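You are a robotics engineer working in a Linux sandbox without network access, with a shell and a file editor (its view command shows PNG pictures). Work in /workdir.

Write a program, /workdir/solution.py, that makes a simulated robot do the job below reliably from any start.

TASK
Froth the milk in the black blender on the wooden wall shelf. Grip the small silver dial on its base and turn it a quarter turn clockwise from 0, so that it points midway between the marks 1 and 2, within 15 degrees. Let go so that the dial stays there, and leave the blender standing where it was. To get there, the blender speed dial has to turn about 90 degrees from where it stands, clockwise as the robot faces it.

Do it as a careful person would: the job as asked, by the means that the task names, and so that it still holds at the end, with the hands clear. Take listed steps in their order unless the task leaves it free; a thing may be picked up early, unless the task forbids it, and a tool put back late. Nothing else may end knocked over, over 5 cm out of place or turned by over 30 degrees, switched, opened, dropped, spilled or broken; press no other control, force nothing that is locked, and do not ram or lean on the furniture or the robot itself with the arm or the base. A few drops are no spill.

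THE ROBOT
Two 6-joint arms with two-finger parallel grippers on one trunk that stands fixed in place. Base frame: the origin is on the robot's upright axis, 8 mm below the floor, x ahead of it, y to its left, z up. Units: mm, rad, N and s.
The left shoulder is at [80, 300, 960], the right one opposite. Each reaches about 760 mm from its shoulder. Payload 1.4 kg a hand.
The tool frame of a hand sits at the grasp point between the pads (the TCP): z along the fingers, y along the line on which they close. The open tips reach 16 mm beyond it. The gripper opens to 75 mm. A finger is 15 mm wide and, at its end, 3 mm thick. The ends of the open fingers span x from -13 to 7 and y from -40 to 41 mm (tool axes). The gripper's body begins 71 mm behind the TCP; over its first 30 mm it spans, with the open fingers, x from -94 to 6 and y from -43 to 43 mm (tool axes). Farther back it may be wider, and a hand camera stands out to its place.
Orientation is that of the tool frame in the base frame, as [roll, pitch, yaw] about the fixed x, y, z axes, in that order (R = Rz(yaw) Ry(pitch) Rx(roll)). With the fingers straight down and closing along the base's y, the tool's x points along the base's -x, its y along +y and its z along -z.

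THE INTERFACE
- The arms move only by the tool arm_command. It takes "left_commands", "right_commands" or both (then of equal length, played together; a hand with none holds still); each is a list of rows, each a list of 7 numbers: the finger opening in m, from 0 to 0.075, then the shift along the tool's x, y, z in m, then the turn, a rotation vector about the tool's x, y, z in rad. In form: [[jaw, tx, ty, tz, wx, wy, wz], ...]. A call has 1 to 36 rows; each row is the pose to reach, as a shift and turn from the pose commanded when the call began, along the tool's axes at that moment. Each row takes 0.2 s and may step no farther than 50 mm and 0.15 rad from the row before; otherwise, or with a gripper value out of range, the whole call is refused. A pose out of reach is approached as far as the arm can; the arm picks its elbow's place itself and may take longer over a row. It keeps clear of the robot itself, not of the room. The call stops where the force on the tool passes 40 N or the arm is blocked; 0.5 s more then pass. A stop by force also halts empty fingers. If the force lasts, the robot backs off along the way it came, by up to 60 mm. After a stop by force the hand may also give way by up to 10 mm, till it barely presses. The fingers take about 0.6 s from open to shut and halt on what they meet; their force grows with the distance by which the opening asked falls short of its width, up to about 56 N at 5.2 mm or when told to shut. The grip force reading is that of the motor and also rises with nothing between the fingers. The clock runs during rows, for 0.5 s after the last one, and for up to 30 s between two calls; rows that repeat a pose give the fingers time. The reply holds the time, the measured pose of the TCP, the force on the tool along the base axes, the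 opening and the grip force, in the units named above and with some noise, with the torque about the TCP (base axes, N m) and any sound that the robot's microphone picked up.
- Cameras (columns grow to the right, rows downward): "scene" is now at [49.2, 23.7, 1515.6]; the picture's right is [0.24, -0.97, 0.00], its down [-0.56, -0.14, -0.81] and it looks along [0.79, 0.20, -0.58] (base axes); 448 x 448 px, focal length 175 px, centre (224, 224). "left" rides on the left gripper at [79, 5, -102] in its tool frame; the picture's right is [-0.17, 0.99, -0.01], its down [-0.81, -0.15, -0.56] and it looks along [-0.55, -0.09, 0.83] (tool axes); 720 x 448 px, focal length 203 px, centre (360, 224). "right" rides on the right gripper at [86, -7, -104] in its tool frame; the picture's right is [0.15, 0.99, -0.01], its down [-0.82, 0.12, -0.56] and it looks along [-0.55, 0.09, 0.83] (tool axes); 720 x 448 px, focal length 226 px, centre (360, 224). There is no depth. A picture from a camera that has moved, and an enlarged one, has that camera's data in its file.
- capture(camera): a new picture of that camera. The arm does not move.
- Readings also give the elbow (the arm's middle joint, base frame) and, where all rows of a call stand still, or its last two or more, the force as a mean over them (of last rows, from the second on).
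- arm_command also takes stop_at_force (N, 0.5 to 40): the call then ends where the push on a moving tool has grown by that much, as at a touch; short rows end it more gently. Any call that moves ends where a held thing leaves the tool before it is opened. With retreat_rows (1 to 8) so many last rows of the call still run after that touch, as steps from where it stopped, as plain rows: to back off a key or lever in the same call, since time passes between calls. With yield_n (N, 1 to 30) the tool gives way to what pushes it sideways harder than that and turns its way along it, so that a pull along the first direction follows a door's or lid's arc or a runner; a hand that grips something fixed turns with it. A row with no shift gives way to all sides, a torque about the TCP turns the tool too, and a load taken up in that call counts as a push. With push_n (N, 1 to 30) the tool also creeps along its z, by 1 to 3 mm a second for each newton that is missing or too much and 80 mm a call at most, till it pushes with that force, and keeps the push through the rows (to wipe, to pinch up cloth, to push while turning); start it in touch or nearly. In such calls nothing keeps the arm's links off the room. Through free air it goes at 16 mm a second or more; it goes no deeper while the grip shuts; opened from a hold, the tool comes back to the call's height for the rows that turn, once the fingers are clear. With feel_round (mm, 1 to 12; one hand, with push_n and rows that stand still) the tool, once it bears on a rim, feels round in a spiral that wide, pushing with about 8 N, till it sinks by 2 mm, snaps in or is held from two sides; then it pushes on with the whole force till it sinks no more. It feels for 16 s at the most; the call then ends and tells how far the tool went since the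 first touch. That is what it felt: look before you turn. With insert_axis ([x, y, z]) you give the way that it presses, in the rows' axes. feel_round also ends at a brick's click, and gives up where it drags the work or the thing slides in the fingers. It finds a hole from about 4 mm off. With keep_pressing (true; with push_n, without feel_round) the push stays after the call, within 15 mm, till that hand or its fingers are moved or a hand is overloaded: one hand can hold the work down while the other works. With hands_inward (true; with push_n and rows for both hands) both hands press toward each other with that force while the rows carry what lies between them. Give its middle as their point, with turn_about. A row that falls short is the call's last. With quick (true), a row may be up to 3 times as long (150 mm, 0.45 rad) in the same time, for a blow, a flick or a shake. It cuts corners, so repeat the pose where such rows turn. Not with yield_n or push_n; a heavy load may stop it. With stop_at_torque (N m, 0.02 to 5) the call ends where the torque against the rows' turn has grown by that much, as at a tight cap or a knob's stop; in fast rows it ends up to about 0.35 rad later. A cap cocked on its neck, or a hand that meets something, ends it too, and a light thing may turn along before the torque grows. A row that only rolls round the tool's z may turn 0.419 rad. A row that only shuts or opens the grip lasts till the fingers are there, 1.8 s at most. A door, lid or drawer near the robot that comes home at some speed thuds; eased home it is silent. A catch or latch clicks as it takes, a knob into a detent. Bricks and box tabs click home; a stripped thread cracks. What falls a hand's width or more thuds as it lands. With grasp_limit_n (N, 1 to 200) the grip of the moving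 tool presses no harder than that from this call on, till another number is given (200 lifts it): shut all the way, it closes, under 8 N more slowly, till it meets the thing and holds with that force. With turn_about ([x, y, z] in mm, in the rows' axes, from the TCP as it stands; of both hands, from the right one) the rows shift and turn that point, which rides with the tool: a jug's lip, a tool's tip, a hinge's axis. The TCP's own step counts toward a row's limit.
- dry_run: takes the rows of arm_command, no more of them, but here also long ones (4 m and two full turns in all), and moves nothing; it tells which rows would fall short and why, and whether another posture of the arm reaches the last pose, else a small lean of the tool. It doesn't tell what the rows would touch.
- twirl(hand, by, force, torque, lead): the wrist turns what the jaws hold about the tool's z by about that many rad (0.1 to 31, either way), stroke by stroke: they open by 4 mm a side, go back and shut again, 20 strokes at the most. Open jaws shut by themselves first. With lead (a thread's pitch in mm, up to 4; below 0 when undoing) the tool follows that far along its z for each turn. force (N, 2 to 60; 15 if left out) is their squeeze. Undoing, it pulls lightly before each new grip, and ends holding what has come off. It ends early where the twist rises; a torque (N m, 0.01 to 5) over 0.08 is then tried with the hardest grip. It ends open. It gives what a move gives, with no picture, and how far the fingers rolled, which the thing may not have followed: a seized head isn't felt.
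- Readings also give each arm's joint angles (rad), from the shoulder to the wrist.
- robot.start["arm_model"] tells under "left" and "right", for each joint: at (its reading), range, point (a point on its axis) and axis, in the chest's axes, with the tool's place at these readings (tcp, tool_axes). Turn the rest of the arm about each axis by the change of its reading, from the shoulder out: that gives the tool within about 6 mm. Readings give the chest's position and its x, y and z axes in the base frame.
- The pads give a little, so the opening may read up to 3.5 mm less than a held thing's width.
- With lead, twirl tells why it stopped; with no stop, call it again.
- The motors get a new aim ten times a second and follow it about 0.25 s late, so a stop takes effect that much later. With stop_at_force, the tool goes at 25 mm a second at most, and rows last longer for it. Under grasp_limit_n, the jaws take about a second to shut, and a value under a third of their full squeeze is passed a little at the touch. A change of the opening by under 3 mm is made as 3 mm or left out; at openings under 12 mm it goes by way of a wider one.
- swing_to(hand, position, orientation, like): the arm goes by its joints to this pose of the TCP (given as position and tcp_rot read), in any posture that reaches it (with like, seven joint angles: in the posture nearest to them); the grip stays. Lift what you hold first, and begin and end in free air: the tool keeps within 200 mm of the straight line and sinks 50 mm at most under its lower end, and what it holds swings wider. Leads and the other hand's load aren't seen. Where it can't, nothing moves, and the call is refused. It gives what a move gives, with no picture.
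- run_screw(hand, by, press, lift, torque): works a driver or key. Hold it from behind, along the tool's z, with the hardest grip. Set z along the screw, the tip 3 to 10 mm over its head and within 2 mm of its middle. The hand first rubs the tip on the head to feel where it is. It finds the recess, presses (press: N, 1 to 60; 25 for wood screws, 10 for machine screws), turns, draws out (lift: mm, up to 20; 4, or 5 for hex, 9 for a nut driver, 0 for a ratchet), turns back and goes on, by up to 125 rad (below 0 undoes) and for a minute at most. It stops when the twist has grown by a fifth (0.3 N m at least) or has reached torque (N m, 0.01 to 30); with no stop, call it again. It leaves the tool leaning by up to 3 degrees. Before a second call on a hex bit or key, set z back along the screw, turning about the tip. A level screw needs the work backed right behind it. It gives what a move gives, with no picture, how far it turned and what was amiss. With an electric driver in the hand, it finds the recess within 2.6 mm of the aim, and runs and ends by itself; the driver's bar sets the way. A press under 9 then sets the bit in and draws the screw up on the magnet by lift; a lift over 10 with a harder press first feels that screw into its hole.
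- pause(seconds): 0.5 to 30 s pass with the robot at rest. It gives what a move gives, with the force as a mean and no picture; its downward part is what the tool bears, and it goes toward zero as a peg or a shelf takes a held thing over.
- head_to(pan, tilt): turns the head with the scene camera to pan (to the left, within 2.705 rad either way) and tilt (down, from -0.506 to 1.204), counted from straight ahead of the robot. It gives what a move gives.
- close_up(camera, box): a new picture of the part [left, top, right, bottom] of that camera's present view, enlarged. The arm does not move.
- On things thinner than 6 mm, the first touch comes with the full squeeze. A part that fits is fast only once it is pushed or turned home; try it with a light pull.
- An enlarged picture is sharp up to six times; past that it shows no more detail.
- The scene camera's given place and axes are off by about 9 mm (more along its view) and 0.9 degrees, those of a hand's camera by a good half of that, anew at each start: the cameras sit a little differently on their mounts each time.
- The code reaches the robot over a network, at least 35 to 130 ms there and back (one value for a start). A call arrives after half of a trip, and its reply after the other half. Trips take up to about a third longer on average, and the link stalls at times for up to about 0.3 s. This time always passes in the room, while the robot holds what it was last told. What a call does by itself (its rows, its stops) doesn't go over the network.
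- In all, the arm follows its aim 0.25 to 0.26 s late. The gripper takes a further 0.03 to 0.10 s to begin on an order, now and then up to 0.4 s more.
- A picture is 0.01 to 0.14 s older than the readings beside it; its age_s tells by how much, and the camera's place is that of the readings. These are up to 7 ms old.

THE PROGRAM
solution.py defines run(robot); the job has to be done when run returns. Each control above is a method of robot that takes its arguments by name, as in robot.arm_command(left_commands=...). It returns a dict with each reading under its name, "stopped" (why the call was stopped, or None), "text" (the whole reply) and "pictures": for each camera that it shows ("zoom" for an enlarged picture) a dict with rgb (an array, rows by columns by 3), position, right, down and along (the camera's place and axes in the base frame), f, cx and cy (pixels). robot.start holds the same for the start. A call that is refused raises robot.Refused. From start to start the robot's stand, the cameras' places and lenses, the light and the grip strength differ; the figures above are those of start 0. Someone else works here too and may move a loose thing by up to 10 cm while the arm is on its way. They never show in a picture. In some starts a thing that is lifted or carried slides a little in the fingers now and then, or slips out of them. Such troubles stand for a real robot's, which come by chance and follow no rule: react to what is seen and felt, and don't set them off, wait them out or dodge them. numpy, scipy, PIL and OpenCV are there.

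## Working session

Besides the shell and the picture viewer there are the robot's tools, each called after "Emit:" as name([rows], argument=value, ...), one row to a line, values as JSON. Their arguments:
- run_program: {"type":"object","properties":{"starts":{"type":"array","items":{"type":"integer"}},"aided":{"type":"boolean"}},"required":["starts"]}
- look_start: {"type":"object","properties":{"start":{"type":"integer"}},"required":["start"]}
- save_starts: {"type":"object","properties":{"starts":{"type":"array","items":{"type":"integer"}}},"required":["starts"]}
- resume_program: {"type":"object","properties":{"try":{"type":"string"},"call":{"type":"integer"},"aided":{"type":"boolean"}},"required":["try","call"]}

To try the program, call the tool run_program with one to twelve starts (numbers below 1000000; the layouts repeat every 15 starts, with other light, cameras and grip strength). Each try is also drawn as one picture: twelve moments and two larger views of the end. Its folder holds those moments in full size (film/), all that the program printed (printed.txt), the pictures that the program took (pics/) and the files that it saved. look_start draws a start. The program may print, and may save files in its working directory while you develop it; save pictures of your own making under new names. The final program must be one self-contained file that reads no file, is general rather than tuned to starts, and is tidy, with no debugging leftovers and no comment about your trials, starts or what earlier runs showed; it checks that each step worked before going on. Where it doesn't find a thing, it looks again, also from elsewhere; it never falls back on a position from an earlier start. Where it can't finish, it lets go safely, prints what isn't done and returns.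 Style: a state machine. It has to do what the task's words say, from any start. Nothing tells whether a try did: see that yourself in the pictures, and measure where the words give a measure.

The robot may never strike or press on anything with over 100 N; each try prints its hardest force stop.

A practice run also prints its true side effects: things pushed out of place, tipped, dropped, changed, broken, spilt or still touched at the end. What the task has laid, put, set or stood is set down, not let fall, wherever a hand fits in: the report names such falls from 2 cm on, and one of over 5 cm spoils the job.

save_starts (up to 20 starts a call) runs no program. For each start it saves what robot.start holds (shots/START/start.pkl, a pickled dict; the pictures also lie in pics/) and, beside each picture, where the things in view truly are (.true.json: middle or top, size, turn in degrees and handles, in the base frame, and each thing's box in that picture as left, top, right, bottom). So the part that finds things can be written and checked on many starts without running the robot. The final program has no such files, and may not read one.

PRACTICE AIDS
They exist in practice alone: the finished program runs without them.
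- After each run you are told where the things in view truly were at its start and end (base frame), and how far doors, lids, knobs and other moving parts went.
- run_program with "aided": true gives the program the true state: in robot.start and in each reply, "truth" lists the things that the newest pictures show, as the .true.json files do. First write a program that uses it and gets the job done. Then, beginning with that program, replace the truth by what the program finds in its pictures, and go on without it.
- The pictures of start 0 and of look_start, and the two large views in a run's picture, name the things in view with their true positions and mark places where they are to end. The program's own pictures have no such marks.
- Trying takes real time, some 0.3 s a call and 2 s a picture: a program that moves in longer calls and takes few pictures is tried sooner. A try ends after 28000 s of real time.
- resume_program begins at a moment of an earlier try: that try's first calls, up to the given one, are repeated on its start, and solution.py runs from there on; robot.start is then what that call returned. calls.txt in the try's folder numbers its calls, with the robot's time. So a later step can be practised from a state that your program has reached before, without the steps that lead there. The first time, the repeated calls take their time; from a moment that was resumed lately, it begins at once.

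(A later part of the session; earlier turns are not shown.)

View /workdir/pics/views3.png

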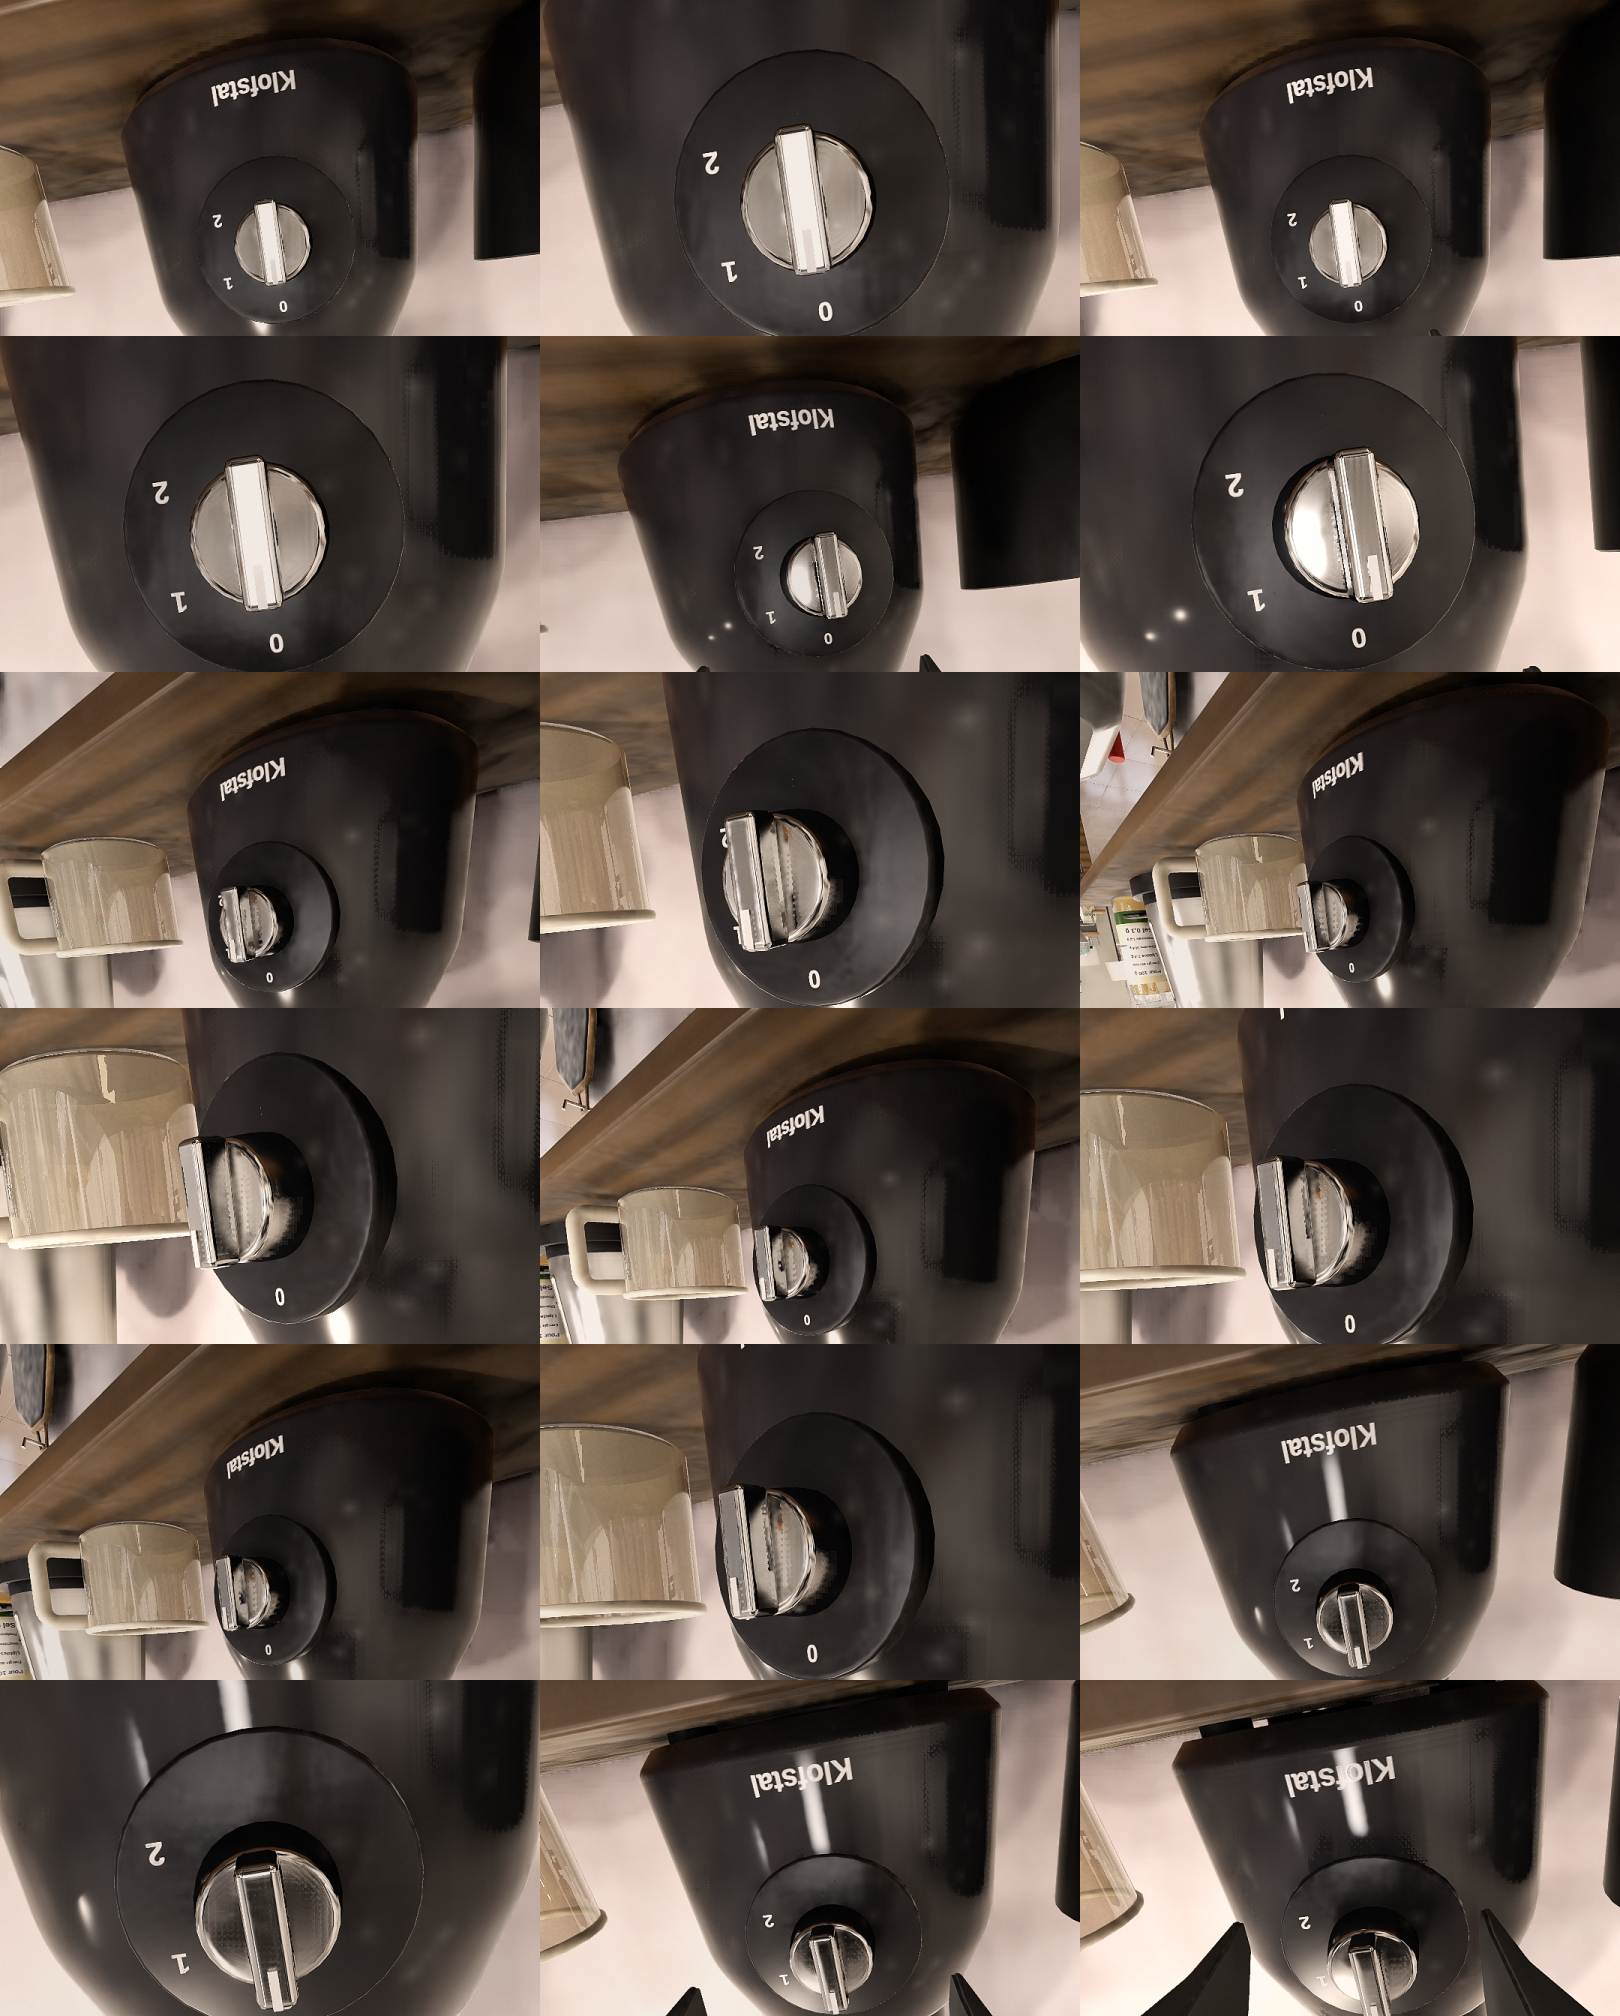

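View /workdir/pics/tips3.png

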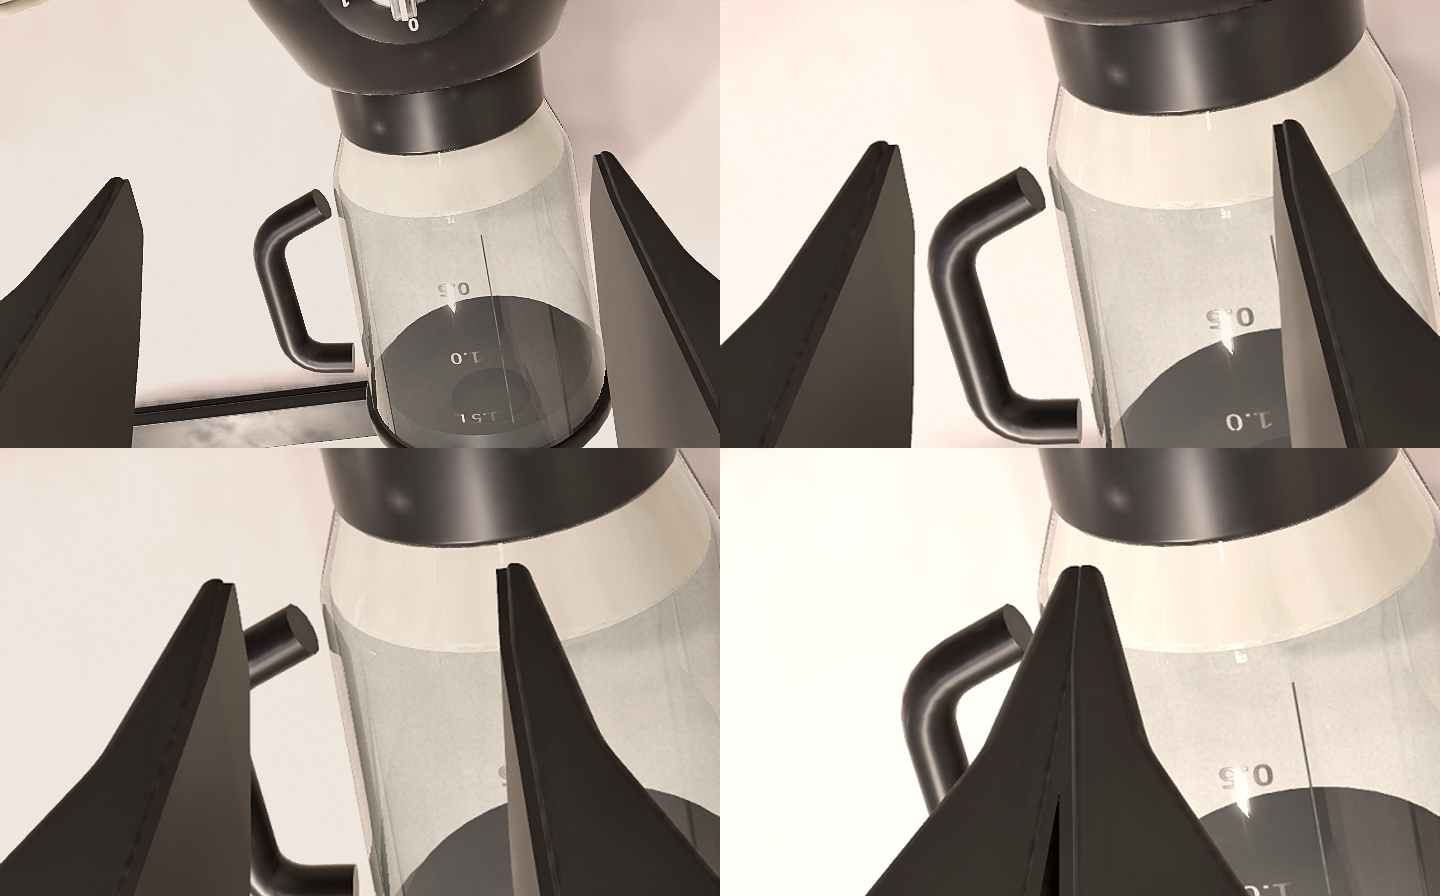

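```bash
cd /workdir; cat > dev/ba.py <<'E'
import pickle,numpy as np,cv2
from PIL import Image
from scipy.spatial.transform import Rotation as Rot
from scipy.optimize import least_squares
np.set_printoptions(precision=2,suppress=True,linewidth=160)
L=pickle.load(open('runs/003_start3/log.pkl','rb'))
P=[list(r['pictures'].values())[0] for r in L]
def gray(p): return cv2.cvtColor(p['rgb'],cv2.COLOR_RGB2GRAY).astype(np.float32)
for i in (6,8,10,12,14,16,20,22):
    g=gray(P[i]); t=cv2.morphologyEx(g,cv2.MORPH_TOPHAT,np.ones((11,11)))
    n,lab,st,cen=cv2.connectedComponentsWithStats((t>75).astype(np.uint8))
    print(i,[(tuple(np.round(cen[k]).astype(int).tolist()),int(st[k,4])) for k in range(1,n) if 25<st[k,4]<900 and 230<cen[k,0]<480])
E
python3 dev/ba.py
```

```text
6 [((384, 106), 342), ((367, 110), 163), ((352, 109), 252), ((338, 116), 187), ((306, 120), 792), ((379, 277), 62), ((290, 294), 119), ((402, 339), 396), ((376, 329), 48), ((371, 374), 122), ((340, 369), 89), ((304, 377), 83), ((377, 408), 104), ((342, 429), 40)]
8 [((380, 103), 361), ((362, 106), 175), ((348, 105), 267), ((326, 111), 425), ((293, 118), 591), ((359, 277), 79), ((374, 277), 64), ((282, 292), 121), ((330, 289), 35), ((400, 336), 369), ((370, 324), 53), ((367, 370), 192), ((330, 368), 77), ((341, 368), 49), ((379, 366), 33), ((297, 376), 89), ((371, 408), 106)]
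10 [((366, 110), 148), ((382, 109), 290), ((339, 113), 176), ((352, 108), 232), ((324, 109), 223), ((296, 114), 609), ((403, 279), 61), ((291, 288), 127), ((372, 327), 102), ((419, 347), 144), ((395, 348), 88), ((356, 363), 135), ((308, 374), 95), ((250, 386), 44), ((384, 403), 103)]
12 [((371, 127), 309), ((356, 133), 136), ((315, 350), 833), ((352, 301), 76), ((346, 301), 37), ((294, 307), 27), ((331, 334), 236), ((323, 325), 46), ((298, 341), 134), ((355, 356), 521), ((303, 335), 31), ((358, 376), 30), ((359, 407), 80), ((391, 421), 35)]
14 [((269, 219), 51), ((236, 237), 174), ((302, 286), 36), ((345, 296), 51), ((322, 295), 26), ((324, 346), 842), ((326, 342), 136), ((244, 353), 744), ((362, 394), 61)]
16 [((359, 146), 590), ((321, 164), 555), ((303, 350), 824), ((289, 303), 45), ((347, 312), 69), ((341, 311), 32), ((319, 310), 26), ((348, 362), 468), ((314, 345), 147), ((325, 371), 43), ((356, 416), 77), ((404, 421), 27)]
20 [((384, 120), 434), ((365, 125), 212), ((349, 124), 330), ((333, 133), 230), ((317, 131), 276), ((288, 138), 724), ((278, 257), 38), ((287, 321), 117), ((339, 333), 44), ((237, 361), 88), ((304, 398), 79)]
22 [((404, 119), 474), ((383, 124), 232), ((371, 122), 174), ((332, 129), 297), ((301, 136), 760), ((294, 219), 49), ((304, 321), 126), ((425, 353), 493), ((344, 350), 183), ((334, 380), 28), ((325, 399), 75)]
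```

```bash
cd /workdir; cat > dev/geo.py <<'E'
import pickle,numpy as np,cv2
from PIL import Image
from scipy.spatial.transform import Rotation as Rot
from scipy.optimize import least_squares
np.set_printoptions(precision=2,suppress=True,linewidth=160)
def load(run):
    L=pickle.load(open(f'runs/{run}/log.pkl','rb'))
    return L,[list(r['pictures'].values())[0] for r in L]
def gray(p): return cv2.cvtColor(p['rgb'],cv2.COLOR_RGB2GRAY).astype(np.float32)
def proj(pic,P):
    d=np.array(P)-pic['position']; z=d@pic['along']
    return np.stack([pic['cx']-.5+pic['f']*(d@pic['right'])/z,pic['cy']-.5+pic['f']*(d@pic['down'])/z],-1)
def ray(pic,uv):
    d=pic['along']+pic['right']*(uv[0]+.5-pic['cx'])/pic['f']+pic['down']*(uv[1]+.5-pic['cy'])/pic['f']
    return d/np.linalg.norm(d)
def tri(obs):
    A=np.zeros((3,3)); b=np.zeros(3)
    for p,uv in obs:
        d=ray(p,uv); M=np.eye(3)-np.outer(d,d); A+=M; b+=M@p['position']
    X=np.linalg.solve(A,b); return X,np.array([proj(p,X)-uv for p,uv in obs])
def warp(pic,o,R,xs,ys,z,img=None):
    X,Y=np.meshgrid(xs,ys); uv=proj(pic,o+np.stack([X,Y,X*0+z],-1)@R.T).astype(np.float32)
    return cv2.remap(gray(pic) if img is None else img,uv[...,0],uv[...,1],cv2.INTER_CUBIC,borderMode=cv2.BORDER_REPLICATE)
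E
cat > dev/ba.py <<'E'
from geo import *
L,P=load('003_start3')
O={'0':{6:(377,408),8:(371,408),10:(384,403),12:(359,407),14:(362,394),16:(356,416)},
'1':{6:(304,377),8:(297,376),10:(308,374),20:(304,398),22:(325,399)},
'2':{6:(290,294),8:(282,292),10:(291,288),20:(287,321),22:(304,321)},
'o':{6:(367,110),8:(362,106),10:(366,110),12:(356,133),20:(365,125),22:(383,124)}}
X={}
for k,o in O.items():
    X[k],e=tri([(P[i],np.array(uv)) for i,uv in o.items()]); print(k,X[k],e.ravel())
print(np.linalg.norm(X['0']-X['1']),np.linalg.norm(X['2']-X['1']),np.linalg.norm(X['0']-X['2']))
E
PYTHONPATH=dev python3 dev/ba.py
```

```text
Traceback (most recent call last):
  File "/workdir/dev/ba.py", line 1, in <module>
    from geo import *
  File "/workdir/dev/geo.py", line 1, in <module>
    import pickle,numpy as np,cv2
ModuleNotFoundError: No module named 'cv2'
```

```bash
cd /workdir; echo $PYTHONPATH; python3 dev/ba.py
```

```text
0 [ 571.16  163.14 1241.31] [-4.37 -2.22 -1.17 -0.5   3.26 -4.91 -0.06  2.33 -0.56 11.79  2.07 -8.01]
1 [ 565.77  139.67 1230.27] [ -1.18   1.89   2.43   5.1   12.93   0.77  -2.37  -3.92 -11.69  -4.12]
2 [ 566.19  137.05 1203.28] [ -1.94   1.52   2.7    5.64  12.92   1.09  -2.06  -3.53 -11.91  -4.42]
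o [ 570.42  165.58 1151.13] [ -0.89  -0.66   3.2    4.74  10.59  -2.45  -1.61  10.25  -0.15  -4.69 -11.38  -7.95]
26.49863620566853 27.115806335034215 46.38996889902064
```

```bash
cd /workdir; cat > dev/ba.py <<'E'
from geo import *
L,P=load('003_start3')
F=np.array([[0,-1,0],[-.05,0,-1],[1,0,-.05]],float).T; F/=np.linalg.norm(F,axis=0)
M={'0':(0,-27,0),'1':(23.4,-13.5,0),'2':(23.4,13.5,0),'o':(-7,62,0)}
O={'0':{6:(377,408),8:(371,408),10:(384,403),12:(359,407),14:(362,394),16:(356,416)},
'1':{6:(304,377),8:(297,376),10:(308,374),20:(304,398),22:(325,399)},
'2':{6:(290,294),8:(282,292),10:(291,288),20:(287,321),22:(304,321)},
'o':{6:(367,110),8:(362,106),10:(366,110),12:(356,133),20:(365,125),22:(383,124)}}
out=[];poses={}
for i in (6,8,10,20,22):
    def f(x):
        R=F@Rot.from_rotvec(x[3:]).as_matrix()
        return np.r_[np.concatenate([proj(P[i],x[:3]+R@M[k])-O[k][i] for k in M if i in O[k]]),x[3:]/.1]
    r=least_squares(f,[570,163,1215,0,0,0]); print(i,r.x[:3],np.degrees(r.x[3:]),r.fun)
    o,R=r.x[:3],F@Rot.from_rotvec(r.x[3:]).as_matrix(); poses[i]=(o,R)
    out.append(warp(P[i],o,R,np.arange(-40,40,.2),np.arange(-40,75,.2),0))
pickle.dump(poses,open('dev/poses0.pkl','wb'))
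im=np.clip(np.hstack(out[1:]),0,255).astype(np.uint8); im=cv2.cvtColor(im,cv2.COLOR_GRAY2RGB)
for k in range(4): cv2.circle(im,(200+400*k,200),170,(255,0,0),1)
Image.fromarray(im).save('pics/a.png')
E
python3 dev/ba.py
```

```text
6 [ 566.13  162.63 1214.77] [ 3.27  2.99 -3.6 ] [-0.79  0.44 -0.15  0.4   1.61 -0.59 -0.66 -0.19  0.57  0.52 -0.63]
8 [ 565.06  161.52 1213.52] [ 3.94  3.49 -3.63] [-0.66  0.17 -0.63  0.62  1.93 -0.49 -0.65 -0.24  0.69  0.61 -0.63]
10 [ 564.71  157.84 1214.7 ] [ 6.5  -3.48 -3.41] [-0.7   0.62 -0.46  0.03  1.88 -0.31 -0.77 -0.29  1.13 -0.61 -0.59]
20 [ 559.28  163.06 1214.06] [ 0.1  -0.84 -4.41] [-0.58 -0.16  0.67  0.3  -0.11 -0.13  0.02 -0.15 -0.77]
22 [ 558.01  166.6  1213.42] [-1.01 -1.71 -4.09] [-0.57 -0.2   0.65  0.36 -0.1  -0.14 -0.18 -0.3  -0.71]
```

View /workdir/pics/a.png

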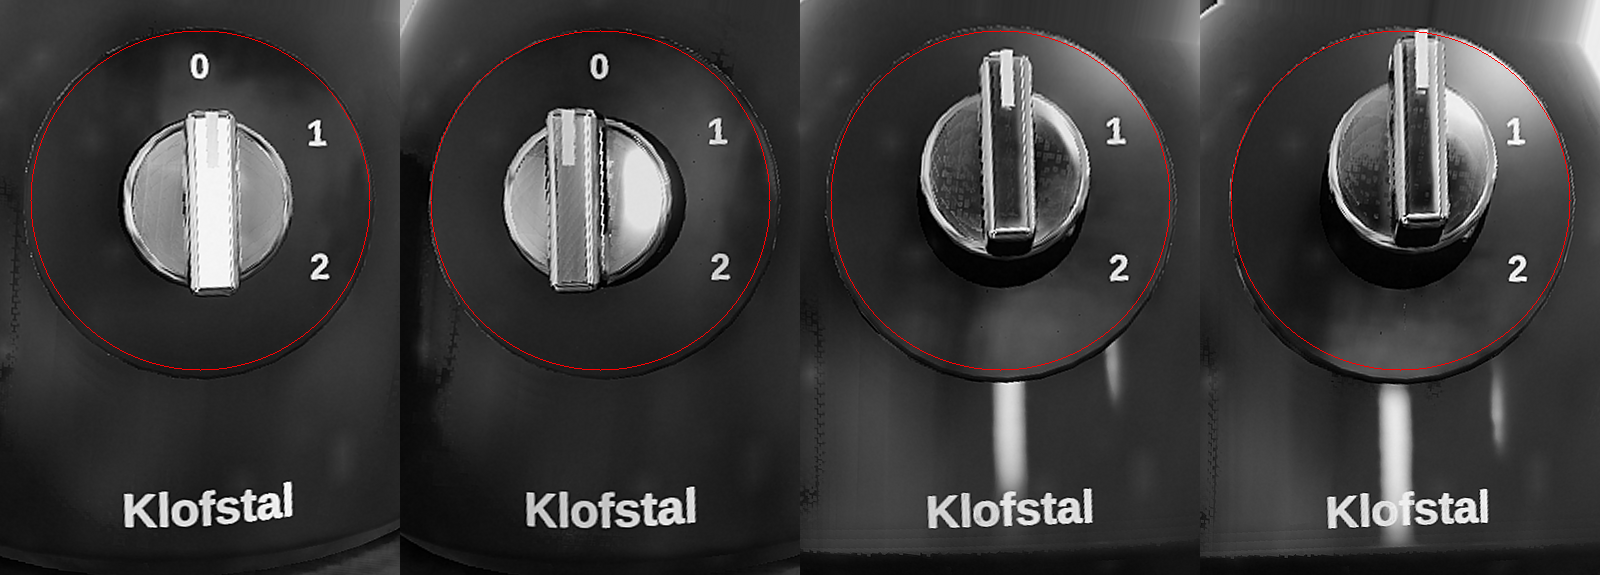

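```bash
cd /workdir; cat > dev/ba2.py <<'E'
from geo import *
L,P=load('003_start3')
F=np.array([[0,-1,0],[-.05,0,-1],[1,0,-.05]],float).T; F/=np.linalg.norm(F,axis=0)
M0={'0':(0,-27,0),'1':(23.4,-13.3,0),'2':(23.4,13.5,0),'o':(-5.6,62,0)}
M0['o']=(-5.6,62,0)
O={'0':{6:(377,408),8:(371,408),10:(384,403),12:(359,407),14:(362,394),16:(356,416)},
'1':{6:(304,377),8:(297,376),10:(308,374),20:(304,398),22:(325,399)},
'2':{6:(290,294),8:(282,292),10:(291,288),20:(287,321),22:(304,321)},
'o':{6:(352,109),8:(348,105),10:(352,108),20:(349,124)}}
poses={}
V=[6,8,10,20]
for i in V:
    def f(x):
        R=F@Rot.from_rotvec(x[3:]).as_matrix()
        return np.r_[np.concatenate([proj(P[i],x[:3]+R@M0[k])-O[k][i] for k in M0 if i in O[k]]),x[3:]/.05]
    r=least_squares(f,[570,163,1215,0,0,0]); poses[i]=r.x
def oR(x): return x[:3],F@Rot.from_rotvec(x[3:]).as_matrix()
C={'0':(0,-27,4,4),'1':(23.38,-13.5,4,4),'2':(23.38,13.5,4,4),'K':(-12,62,6,6),'m':(0,62,6,6),'a':(12,62,6,6)}
Z={k:0. for k in C}
res=.1
def patch(i,k,pad=0):
    x,y,w,h=C[k]; o,R=oR(poses[i]); pic=P[i+1] if k in '012' else P[i]
    return pic,warp(pic,o,R,x+np.arange(-(w+pad)/res,(w+pad)/res+1)*res,y+np.arange(-(h+pad)/res,(h+pad)/res+1)*res,Z[k])
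def bbox(i,k,w,h,x,y):
    o,R=oR(poses[i]); pic=P[i+1] if k in '012' else P[i]
    xs=x+np.arange(-w,w,.05); ys=y+np.arange(-h,h,.05); g=warp(pic,o,R,xs,ys,Z.get(k,Z['m']))
    m=g>(np.percentile(g,30)+np.percentile(g,97))/2
    a=np.where(m.any(0))[0]; b=np.where(m.any(1))[0]
    return np.array([xs[a[0]],xs[a[-1]],ys[b[0]],ys[b[-1]]])
for it in range(4):
    obs=[]
    for i in V:
        o,R=oR(poses[i])
        for k in '012':
            if i==20 and k=='0': continue
            b=bbox(i,k,3.5,4,*C[k][:2]); c=[(b[0]+b[1])/2,(b[2]+b[3])/2,0]
            if it==3: print(i,k,np.array(c[:2])-C[k][:2],b[1]-b[0],b[3]-b[2])
            obs.append((i,k,P[i+1],proj(P[i+1],o+R@c)))
        bK=bbox(i,'K',4.0,6,-14,62); bl=bbox(i,'a',1.6,6,16.2,62)
        if it==3: print(i,bK,bl)
        obs.append((i,'K',P[i],proj(P[i],o+R@[bK[0],bK[3],Z['K']])))
        obs.append((i,'a',P[i],proj(P[i],o+R@[bl[1],bl[3],Z['a']])))
    def f(x):
        w,y,z=x[:3]; M={k:(*C[k][:2],0) for k in '012'}; M['K']=(-w,y,z); M['a']=(w,y,z)
        ps={i:x[3+6*n:9+6*n] for n,i in enumerate(V)}; r=[]
        for i,k,pic,uv in obs:
            o,R=oR(ps[i]); r+=list((proj(pic,o+R@M[k])-uv)/.4)
        m=np.mean([p[3:] for p in ps.values()],0)
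        for p in ps.values(): r+=list((p[3:]-m)/.015)
        return np.array(r)
    r=least_squares(f,np.r_[16.5,65,0,np.concatenate([poses[i] for i in V])])
    for n,i in enumerate(V): poses[i]=r.x[3+6*n:9+6*n]
    for k in 'Kma': Z[k]=r.x[2]
    print(r.x[:3],np.sqrt(np.mean(r.fun**2)))
for i in V: print(i,poses[i][:3],np.degrees(poses[i][3:]))
pickle.dump({i:oR(poses[i]) for i in V},open('dev/poses1.pkl','wb'))
rows=[]
for z in (0,-14,-22):
    out=[]
    for i in V:
        o,R=oR(poses[i]); s=.2 if z==0 else .1
        g=warp(P[i+1],o,R,np.arange(-200,200)*s,np.arange(-200,200)*s,z)
        im=cv2.cvtColor(np.clip(255*(np.clip(g,0,255)/255)**.7,0,255).astype(np.uint8),cv2.COLOR_GRAY2RGB)
        if z==0: cv2.circle(im,(200,200),175,(255,0,0),1); cv2.circle(im,(200,200),75,(255,0,0),1)
        elif z==-14: cv2.circle(im,(200,200),150,(255,0,0),1)
        else: cv2.rectangle(im,(160,50),(240,350),(255,0,0),1)
        out.append(im)
    rows.append(np.hstack(out))
Image.fromarray(np.vstack(rows)).save('pics/a.png')
E
python3 dev/ba2.py
```

```text
[17.07 65.31  1.96] 0.5938359776032507
[17.02 65.22  1.98] 0.6231208728805878
[17.04 65.25  2.  ] 0.6303777631573905
6 0 [-0.03 -0.05] 3.4499999999999877 4.899999999999984
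6 1 [0.02 0.05] 3.5499999999999865 5.099999999999984
6 2 [-0.03  0.02] 3.6499999999999844 5.149999999999981
6 [-17.   -10.05  58.    65.25] [14.6  17.05 57.95 65.25]
8 0 [-0.03 -0.03] 3.349999999999988 4.849999999999984
8 1 [0.05 0.02] 3.499999999999986 5.049999999999983
8 2 [-0.   -0.03] 3.599999999999987 5.149999999999981
8 [-17.05 -10.05  58.    65.25] [14.6 17.  57.9 65.2]
10 0 [ 0.05 -0.05] 3.399999999999988 4.899999999999984
10 1 [ 0.05 -0.  ] 3.599999999999987 5.09999999999998
10 2 [-0.15  0.02] 3.599999999999987 5.149999999999981
10 [-16.85 -10.05  58.15  65.35] [14.6 17.  57.9 65.2]
20 1 [-0. -0.] 3.599999999999987 5.09999999999998
20 2 [-0.   -0.03] 3.699999999999985 5.149999999999981
20 [-17.1  -10.05  58.3   65.25] [14.6  17.15 58.05 65.2 ]
[17.05 65.31  2.07] 0.5934057239418177
6 [ 563.07  162.18 1214.23] [ 5.89 -3.87 -5.53]
8 [ 563.54  160.99 1212.98] [ 5.69 -3.96 -5.32]
10 [ 564.49  157.51 1214.52] [ 5.97 -3.84 -4.85]
20 [ 560.55  162.6  1214.45] [ 4.09 -3.85 -6.33]
```

View /workdir/pics/a.png

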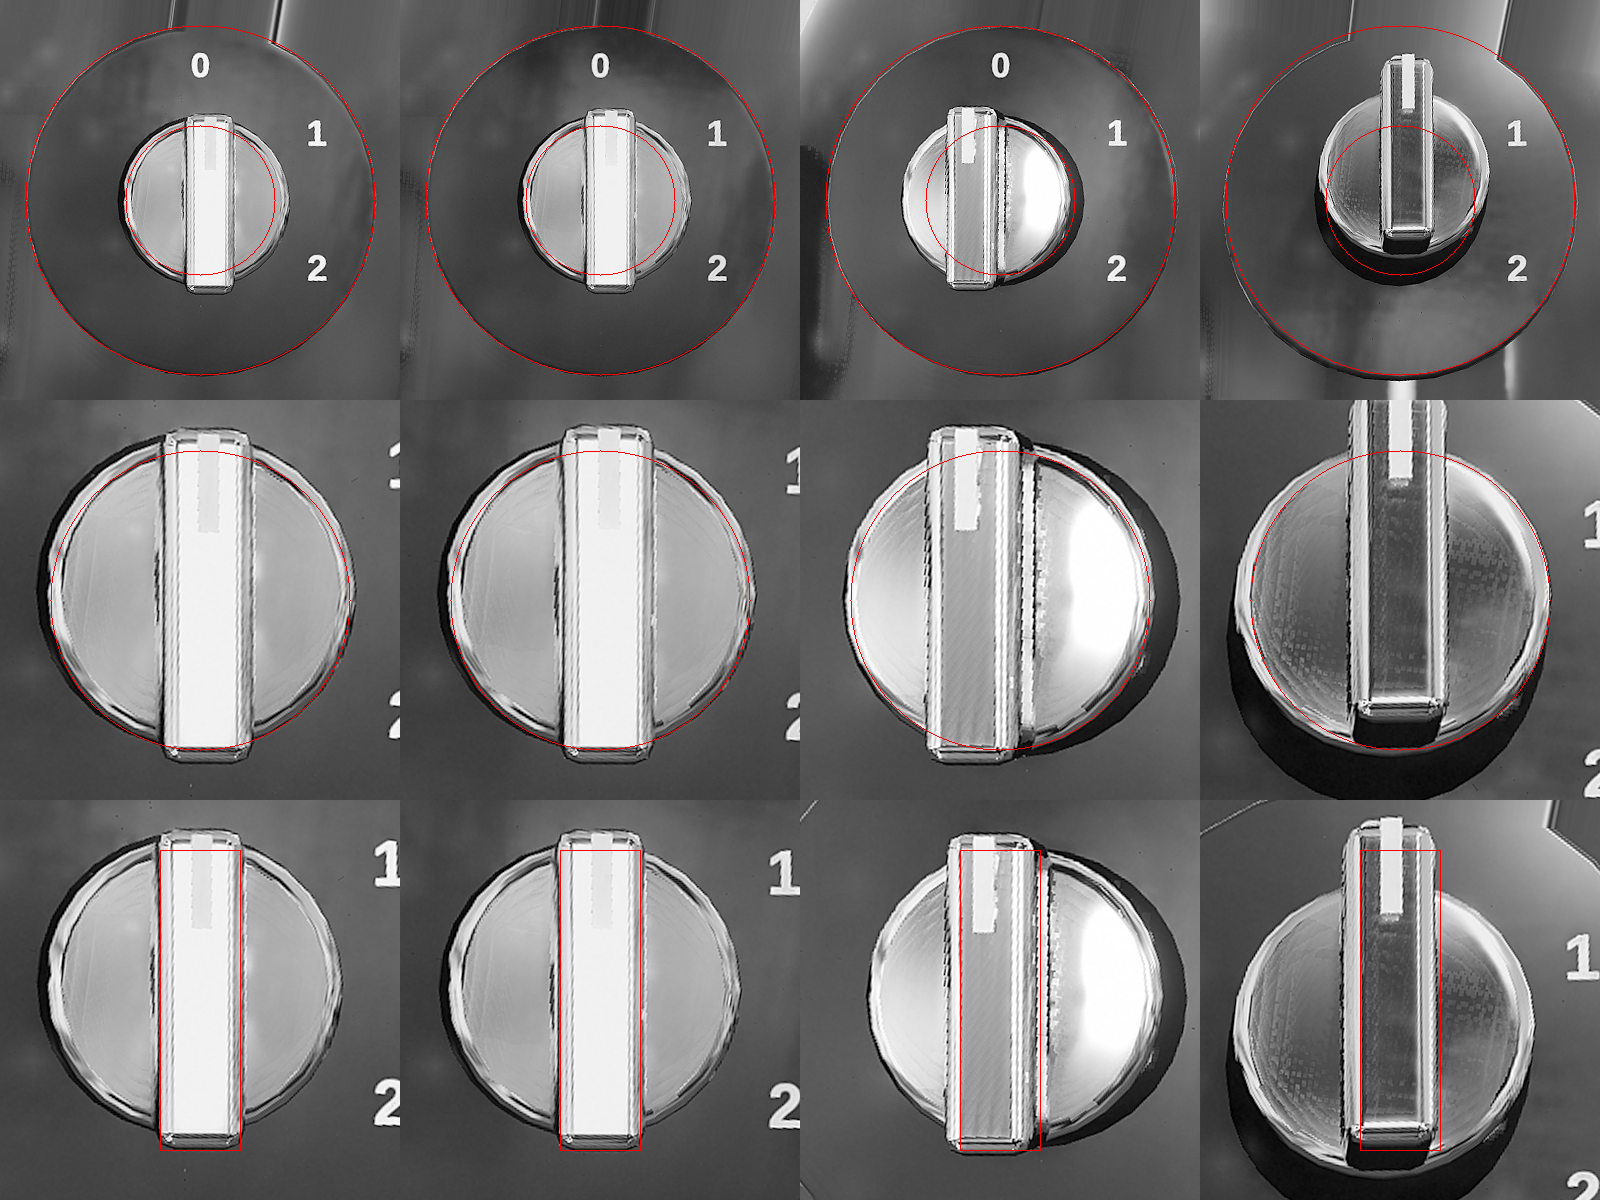

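```bash
cd /workdir; cat > dev/mktpl.py <<'E'
from geo import *
L,P=load('003_start3'); poses=pickle.load(open('dev/poses1.pkl','rb'))
def art(views,c,nx,ny,off):
    acc=[]
    for i in views:
        o,R=poses[i]
        g=warp(P[i+off],o,R,c[0]+(np.arange(nx*5)-(nx*5-1)/2)*.1,c[1]+(np.arange(ny*5)-(ny*5-1)/2)*.1,c[2])
        acc.append(g)
    g=np.mean(acc,0); lo,hi=np.percentile(g,25),np.percentile(g,92)
    m=cv2.resize((g>(lo+hi)/2).astype(np.float32),(nx,ny),interpolation=cv2.INTER_AREA)
    return [''.join('.:+#'[int(round(v*3))] for v in r) for r in m]
a=[art((6,8,10),c,9,11,1) for c in ((0,-27,0),(23.38,-13.5,0),(23.38,13.5,0))]
for r in zip(*a): print(''.join(r))
print('\n'.join(art((6,8,10,20),(0,61.75,2),72,16,0)))
E
python3 dev/mktpl.py
cat > dev/tips.py <<'E'
from geo import *
out=[]
for run in ('003_start3','003_start11'):
    L,P=load(run); row=[]
    for i in (2,3,4):
        r=L[i]; p=P[i]; R=Rot.from_euler('xyz',r['left_tcp_rot']).as_matrix(); t=np.array(r['left_position']); w=r['left_width']
        print(run,i,w,R.T@(p['position']-t))
        # plane x=4 of the tool: columns y, rows -z
        ys=np.arange(-55,55,.2); zs=np.arange(45,-25,-.2); Y,Z=np.meshgrid(ys,zs)
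        uv=proj(p,t+np.stack([Y*0+4,Y,Z],-1)@R.T).astype(np.float32)
        im=cv2.remap(p['rgb'],uv[...,0],uv[...,1],cv2.INTER_CUBIC)
        for s in(-1,1): cv2.drawMarker(im,(int((s*w/2+55)*5),int((45-16)*5)),(255,0,0),cv2.MARKER_CROSS,10)
        row.append(im)
    out.append(np.hstack(row))
Image.fromarray(np.vstack(out)).save('pics/a.png')
E
python3 -c "
import pickle
L=pickle.load(open('runs/003_start3/log.pkl','rb')); print(L[0].keys(), L[2].keys(), L[2]['text'])"; python3 dev/tips.py
```

```text
...:::......:+:.....:+++...
..#####....+##+....:#####:.
.:#+:+#:..####+....##+.+#+.
.+#:.:#+..+:+#+....++..+#+.
.##:.:##....+#+........##+.
.##:.:##....+#+......:###..
.+#:.:#+....:#+.....:###...
.+#:.:#+....+#+....:##+....
.:##:##:...:+##:...##+:::..
..+###+...#######.:#######.
...::.....+++++++..+++++++.
..::.............:.................................................:++..
..+##:....:++:.:###...............::::............................:###..
..###:...:###+.:###..............:####:............++..............###..
..###:..:###+..:###..............+##+:............:##:.............###..
..###:.:###:...:###......::......###:.............+##::....:+::...:###..
..###::###:....:###...:#####+..:#####+:.:+###+:.:######:.+#####+..:###..
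..###+###:.....:###..+########.:######:+#######+:######.+###+###+..###..
..#######......:###..###+..###+.:###+::###..:##+.:###:..###:.+###..###..
..#######+.....:###.:###...:###..###:..###:.......###:....:::+###.:###..
..###+.+##+....:###.:##+...:###:.+##:..######+:...###:..:########..###..
..###:..###:...:###.:##+...:###:.+##:..:#######+..###:.:####++###..###:.
..###:..:###...:###.:###...:###..+##:....::+####..###:.:###..+###.:###..
..###:...+##+..:###..###:..+##+..###:..:+....###:.###:.+###.:####..###..
..###:....###+.:###..+########:..###:.:###:.:###..+###++##########.###:.
...::.....:###::###...:######:...+##:..+#######:..+####:+####++###:###..
.................:......:++:.....+##:...:+##++.....:++:..:::....:.......
dict_keys(['stopped', 'text', 'taken', 'truth', 'pictures', 'tag']) dict_keys(['stopped', 'text', '4.50 times; it has an f, cx and cy of its own', 'truth', 'pictures', 'tag']) 4.50 times; it has an f, cx and cy of its ownTraceback (most recent call last):
  File "/workdir/dev/tips.py", line 6, in <module>
    r=L[i]; p=P[i]; R=Rot.from_euler('xyz',r['left_tcp_rot']).as_matrix(); t=np.array(r['left_position']); w=r['left_width']
                                           ~^^^^^^^^^^^^^^^^
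KeyError: 'left_tcp_rot'
```

```bash
cd /workdir; cat >> dev/geo.py <<'E'
def tool_of(pic,s):
    d=pickle.load(open(f'shots/{s}/start.pkl','rb')); c=d['pictures']['left']
    R0=Rot.from_euler('xyz',d['left_tcp_rot']).as_matrix()
    C0=np.c_[c['right'],c['down'],c['along']]; C=np.c_[pic['right'],pic['down'],pic['along']]
    R=C@C0.T@R0
    return pic['position']-R@R0.T@(c['position']-d['left_position']),R
E
cat > dev/tips.py <<'E'
from geo import *
out=[]
for s in (3,11):
    L,P=load(f'003_start{s}'); row=[]
    for i,w in ((2,75),(3,40),(4,25)):
        p=P[i]; t,R=tool_of(p,s)
        ys=np.arange(-55,55,.2); zs=np.arange(45,-25,-.2); Y,Z=np.meshgrid(ys,zs)
        uv=proj(p,t+np.stack([Y*0+4,Y,Z],-1)@R.T).astype(np.float32)
        im=cv2.remap(p['rgb'],uv[...,0],uv[...,1],cv2.INTER_CUBIC)
        for k in(-1,1): cv2.drawMarker(im,(int((k*w/2+55)*5),int((45-16)*5)),(255,0,0),cv2.MARKER_CROSS,10)
        row.append(im)
    out.append(np.hstack(row))
L,P=load('003_start3'); poses=pickle.load(open('dev/poses1.pkl','rb'))
g=np.hstack([warp(P[i],*poses[i],np.arange(-206,206)*.1,61.75+np.arange(-70,70)*.1,2) for i in (6,8,10,20)])
g=np.pad(g,((0,0),(0,out[0].shape[1]-g.shape[1])))
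out.append(cv2.cvtColor(np.clip(g,0,255).astype(np.uint8),cv2.COLOR_GRAY2RGB))
Image.fromarray(np.vstack(out)).save('pics/a.png')
E
python3 dev/tips.py
```

```text
(no output)
```

View /workdir/pics/a.png

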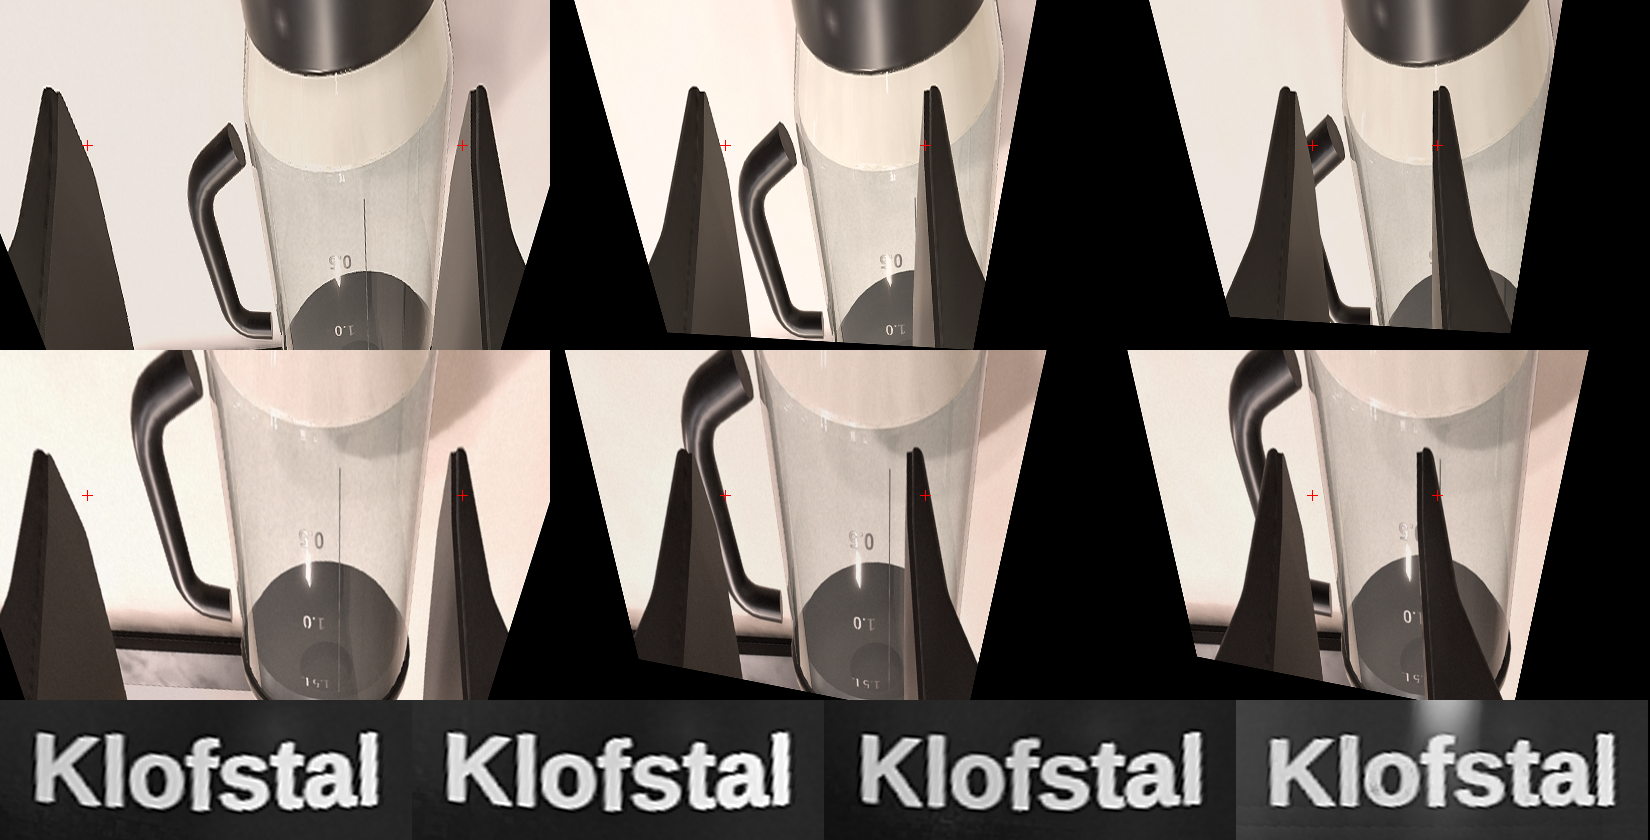

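```bash
cd /workdir; python3 - <<'E'
import re
s=open('dev/geo.py').read()
s=s.replace("X*0+z],-1)","X*0+(z(X) if callable(z) else z)],-1)")
open('dev/geo.py','w').write(s)
s=open('dev/ba2.py').read()
s=s.replace("bK=bbox(i,'K',4.0,6,-14,62)","bK=bbox(i,'K',1.6,6,-16.2,62)")
open('dev/ba2.py','w').write(s)
s=open('dev/mktpl.py').read()
s=s.replace("(0,61.75,2)","(0,61.5,lambda X:X*X/170+ZL)").replace("def art","import sys; ZL=float(sys.argv[1])\ndef art")
open('dev/mktpl.py','w').write(s)
E
python3 dev/ba2.py | tail -5
cat > dev/tips2.py <<'E'
from geo import *
for s,k,yc in ((3,1.092,-1.9),(11,1.072,-5.2)):
    L,P=load(f'003_start{s}')
    p=P[2]; t,R=tool_of(p,s); c=R.T@(p['position']-t)
    xn=c[0]-(c[0]-4)/k; y0=c[1]+(yc-c[1])/k
    for sg in(-1,1):
        ds=np.arange(-14,10,.05); zs=np.arange(20,-10,-.05); D,Z=np.meshgrid(ds,zs)
        uv=proj(p,t+np.stack([D*0+xn,y0+sg*(37.5+D),Z],-1)@R.T).astype(np.float32)
        g=cv2.remap(gray(p),uv[...,0],uv[...,1],cv2.INTER_CUBIC,borderValue=255)
        m=g<140; top=np.where(m.any(1))[0][0]
        print(s,sg,round(xn,1),round(y0,1),'top',round(zs[top],2),[(dz,round(ds[np.where(m[top+int(dz*20)])[0][0]],1).item(),round(ds[np.where(m[top+int(dz*20)])[0][-1]],1).item()) for dz in (0.1,.5,1,1.5,2,4,8,12,14,16,20,24)])
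E
python3 dev/tips2.py
```

```text
[17.06 65.27  1.89] 0.5174210396182388
6 [ 563.63  162.22 1214.3 ] [ 5.88 -2.5  -5.39]
8 [ 564.23  161.04 1213.06] [ 5.49 -2.29 -5.14]
10 [ 564.65  157.53 1214.56] [ 6.28 -2.65 -4.69]
20 [ 560.93  162.65 1214.41] [ 4.18 -2.54 -6.27]
3 -1 10.7 -0.8 top 16.8 [(0.1, 1.9, 2.8), (0.5, 1.4, 3.2), (1, 0.3, 3.4), (1.5, -0.0, 3.5), (2, -0.3, 3.6), (4, -1.2, 4.0), (8, -2.9, 4.7), (12, -4.5, 5.5), (14, -5.3, 5.9), (16, -6.0, 6.2), (20, -7.0, 7.0), (24, -7.9, 7.8)]Traceback (most recent call last):
  File "/workdir/dev/tips2.py", line 11, in <module>
    print(s,sg,round(xn,1),round(y0,1),'top',round(zs[top],2),[(dz,round(ds[np.where(m[top+int(dz*20)])[0][0]],1).item(),round(ds[np.where(m[top+int(dz*20)])[0][-1]],1).item()) for dz in (0.1,.5,1,1.5,2,4,8,12,14,16,20,24)])
                                                                            ~~~~~~~~~~~~~~~~~~~~~~~~~~~~~~^^^
IndexError: index 0 is out of bounds for axis 0 with size 0
```

```bash
cd /workdir; sed -i 's/m=g<140;/m=(g<140)\&(D>-9)\&(Z<18);/' dev/tips2.py; sed -i 's/cv2.INTER_CUBIC,borderValue=255/cv2.INTER_LINEAR,borderValue=255/; s/g<140/g<125/' dev/tips2.py; python3 dev/tips2.py; python3 dev/mktpl.py 0.2
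```

```text
3 -1 10.7 -0.8 top 16.75 [(0.1, 1.8, 2.8), (0.5, 1.4, 3.2), (1, 0.3, 3.4), (1.5, -0.0, 3.5), (2, -0.3, 3.7), (4, -1.2, 4.0), (8, -2.9, 4.7), (12, -4.5, 5.5), (14, -5.3, 5.8), (16, -6.0, 6.2), (20, -7.0, 7.0), (24, -7.9, 7.8)]
3 1 10.7 -0.8 top 17.15 [(0.1, 1.5, 2.2), (0.5, 1.1, 2.6), (1, 0.1, 2.8), (1.5, -0.3, 3.0), (2, -0.4, 3.0), (4, -0.8, 3.4), (8, -1.6, 4.1), (12, -2.5, 4.8), (14, -3.0, 5.2), (16, -3.3, 5.5), (20, -3.9, 6.3), (24, -4.3, 7.0)]
11 -1 9.5 -4.0 top 16.5 [(0.1, 1.5, 2.2), (0.5, 0.9, 2.7), (1, -0.3, 2.8), (1.5, -0.6, 2.9), (2, -0.9, 3.0), (4, -1.8, 3.3), (8, -3.6, 4.1), (12, -5.4, 4.8), (14, -6.3, 5.1), (16, -7.0, 5.5), (20, -8.1, 6.2), (24, -9.0, 6.9)]
11 1 9.5 -4.0 top 16.8 [(0.1, 1.5, 2.3), (0.5, 1.2, 2.6), (1, 0.1, 2.9), (1.5, 0.0, 3.0), (2, -0.1, 3.1), (4, -0.4, 3.5), (8, -1.1, 4.2), (12, -1.7, 4.9), (14, -2.0, 5.3), (16, -2.3, 5.7), (20, -2.7, 6.4), (24, -3.1, 7.1)]
...:::......:+:.....:+++:..
..#####....+##+....:#####:.
.:#+:+#:..####+....##+.+#+.
.+#:.:#+..+:+#+....++..:#+.
.##:.:##....+#+........##+.
.##:.:##....+#+......:###..
.##:.:#+....:#+.....:###...
.+#:.:#+....+#+....:##+....
.:##:##:...:+#+:...###:::..
..+###+...#######.:#######.
....:.....+++++++..+++++++.
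........................................................................
...:........:...+##...............:+++:............................###..
..###:....+###:.###:.............:####:............++..............###..
..###:...+###...###:.............+##+.............+##:.............###:.
..###:..+###....###:.....:::....:###+:....:::....:###+:....:::....:###..
..###:.+###.....###:..:######:.:######:.+#####+.:######:.+#####+..:###..
..###:+###......###:.:########:.######:+##++###+:#####+.+###+###:..###:.
..#######.......###:.###+..+###..+##:..###...++:..###:..###:.+##+..###..
..#######+......###::###....###..+##:..###+::.....###:....:::+###.:###:.
..####+###:.....###::##+....###:.+##:..+######+...###:..:########..###:.
..###:.+###.....###::##+....###:.+##:...:######+..###:.:####++###..###:.
..###:..+###....###::###....###..+##:......:+###:.###:.+###..+###.:###:.
..###:...###+...###:.###+..+###..+##:.:##:...###:.###:.+###.:####..###:.
..###:...:###+..###:.:########:..+##:..###+:+###..#####:##########.###:.
..###:....+###:.###:..:######:...+##:..:######+...+####:+####++###:###:.
..:::......::::.:::.....::::.....:+:.....::::......::::..:::...::..:::..
```

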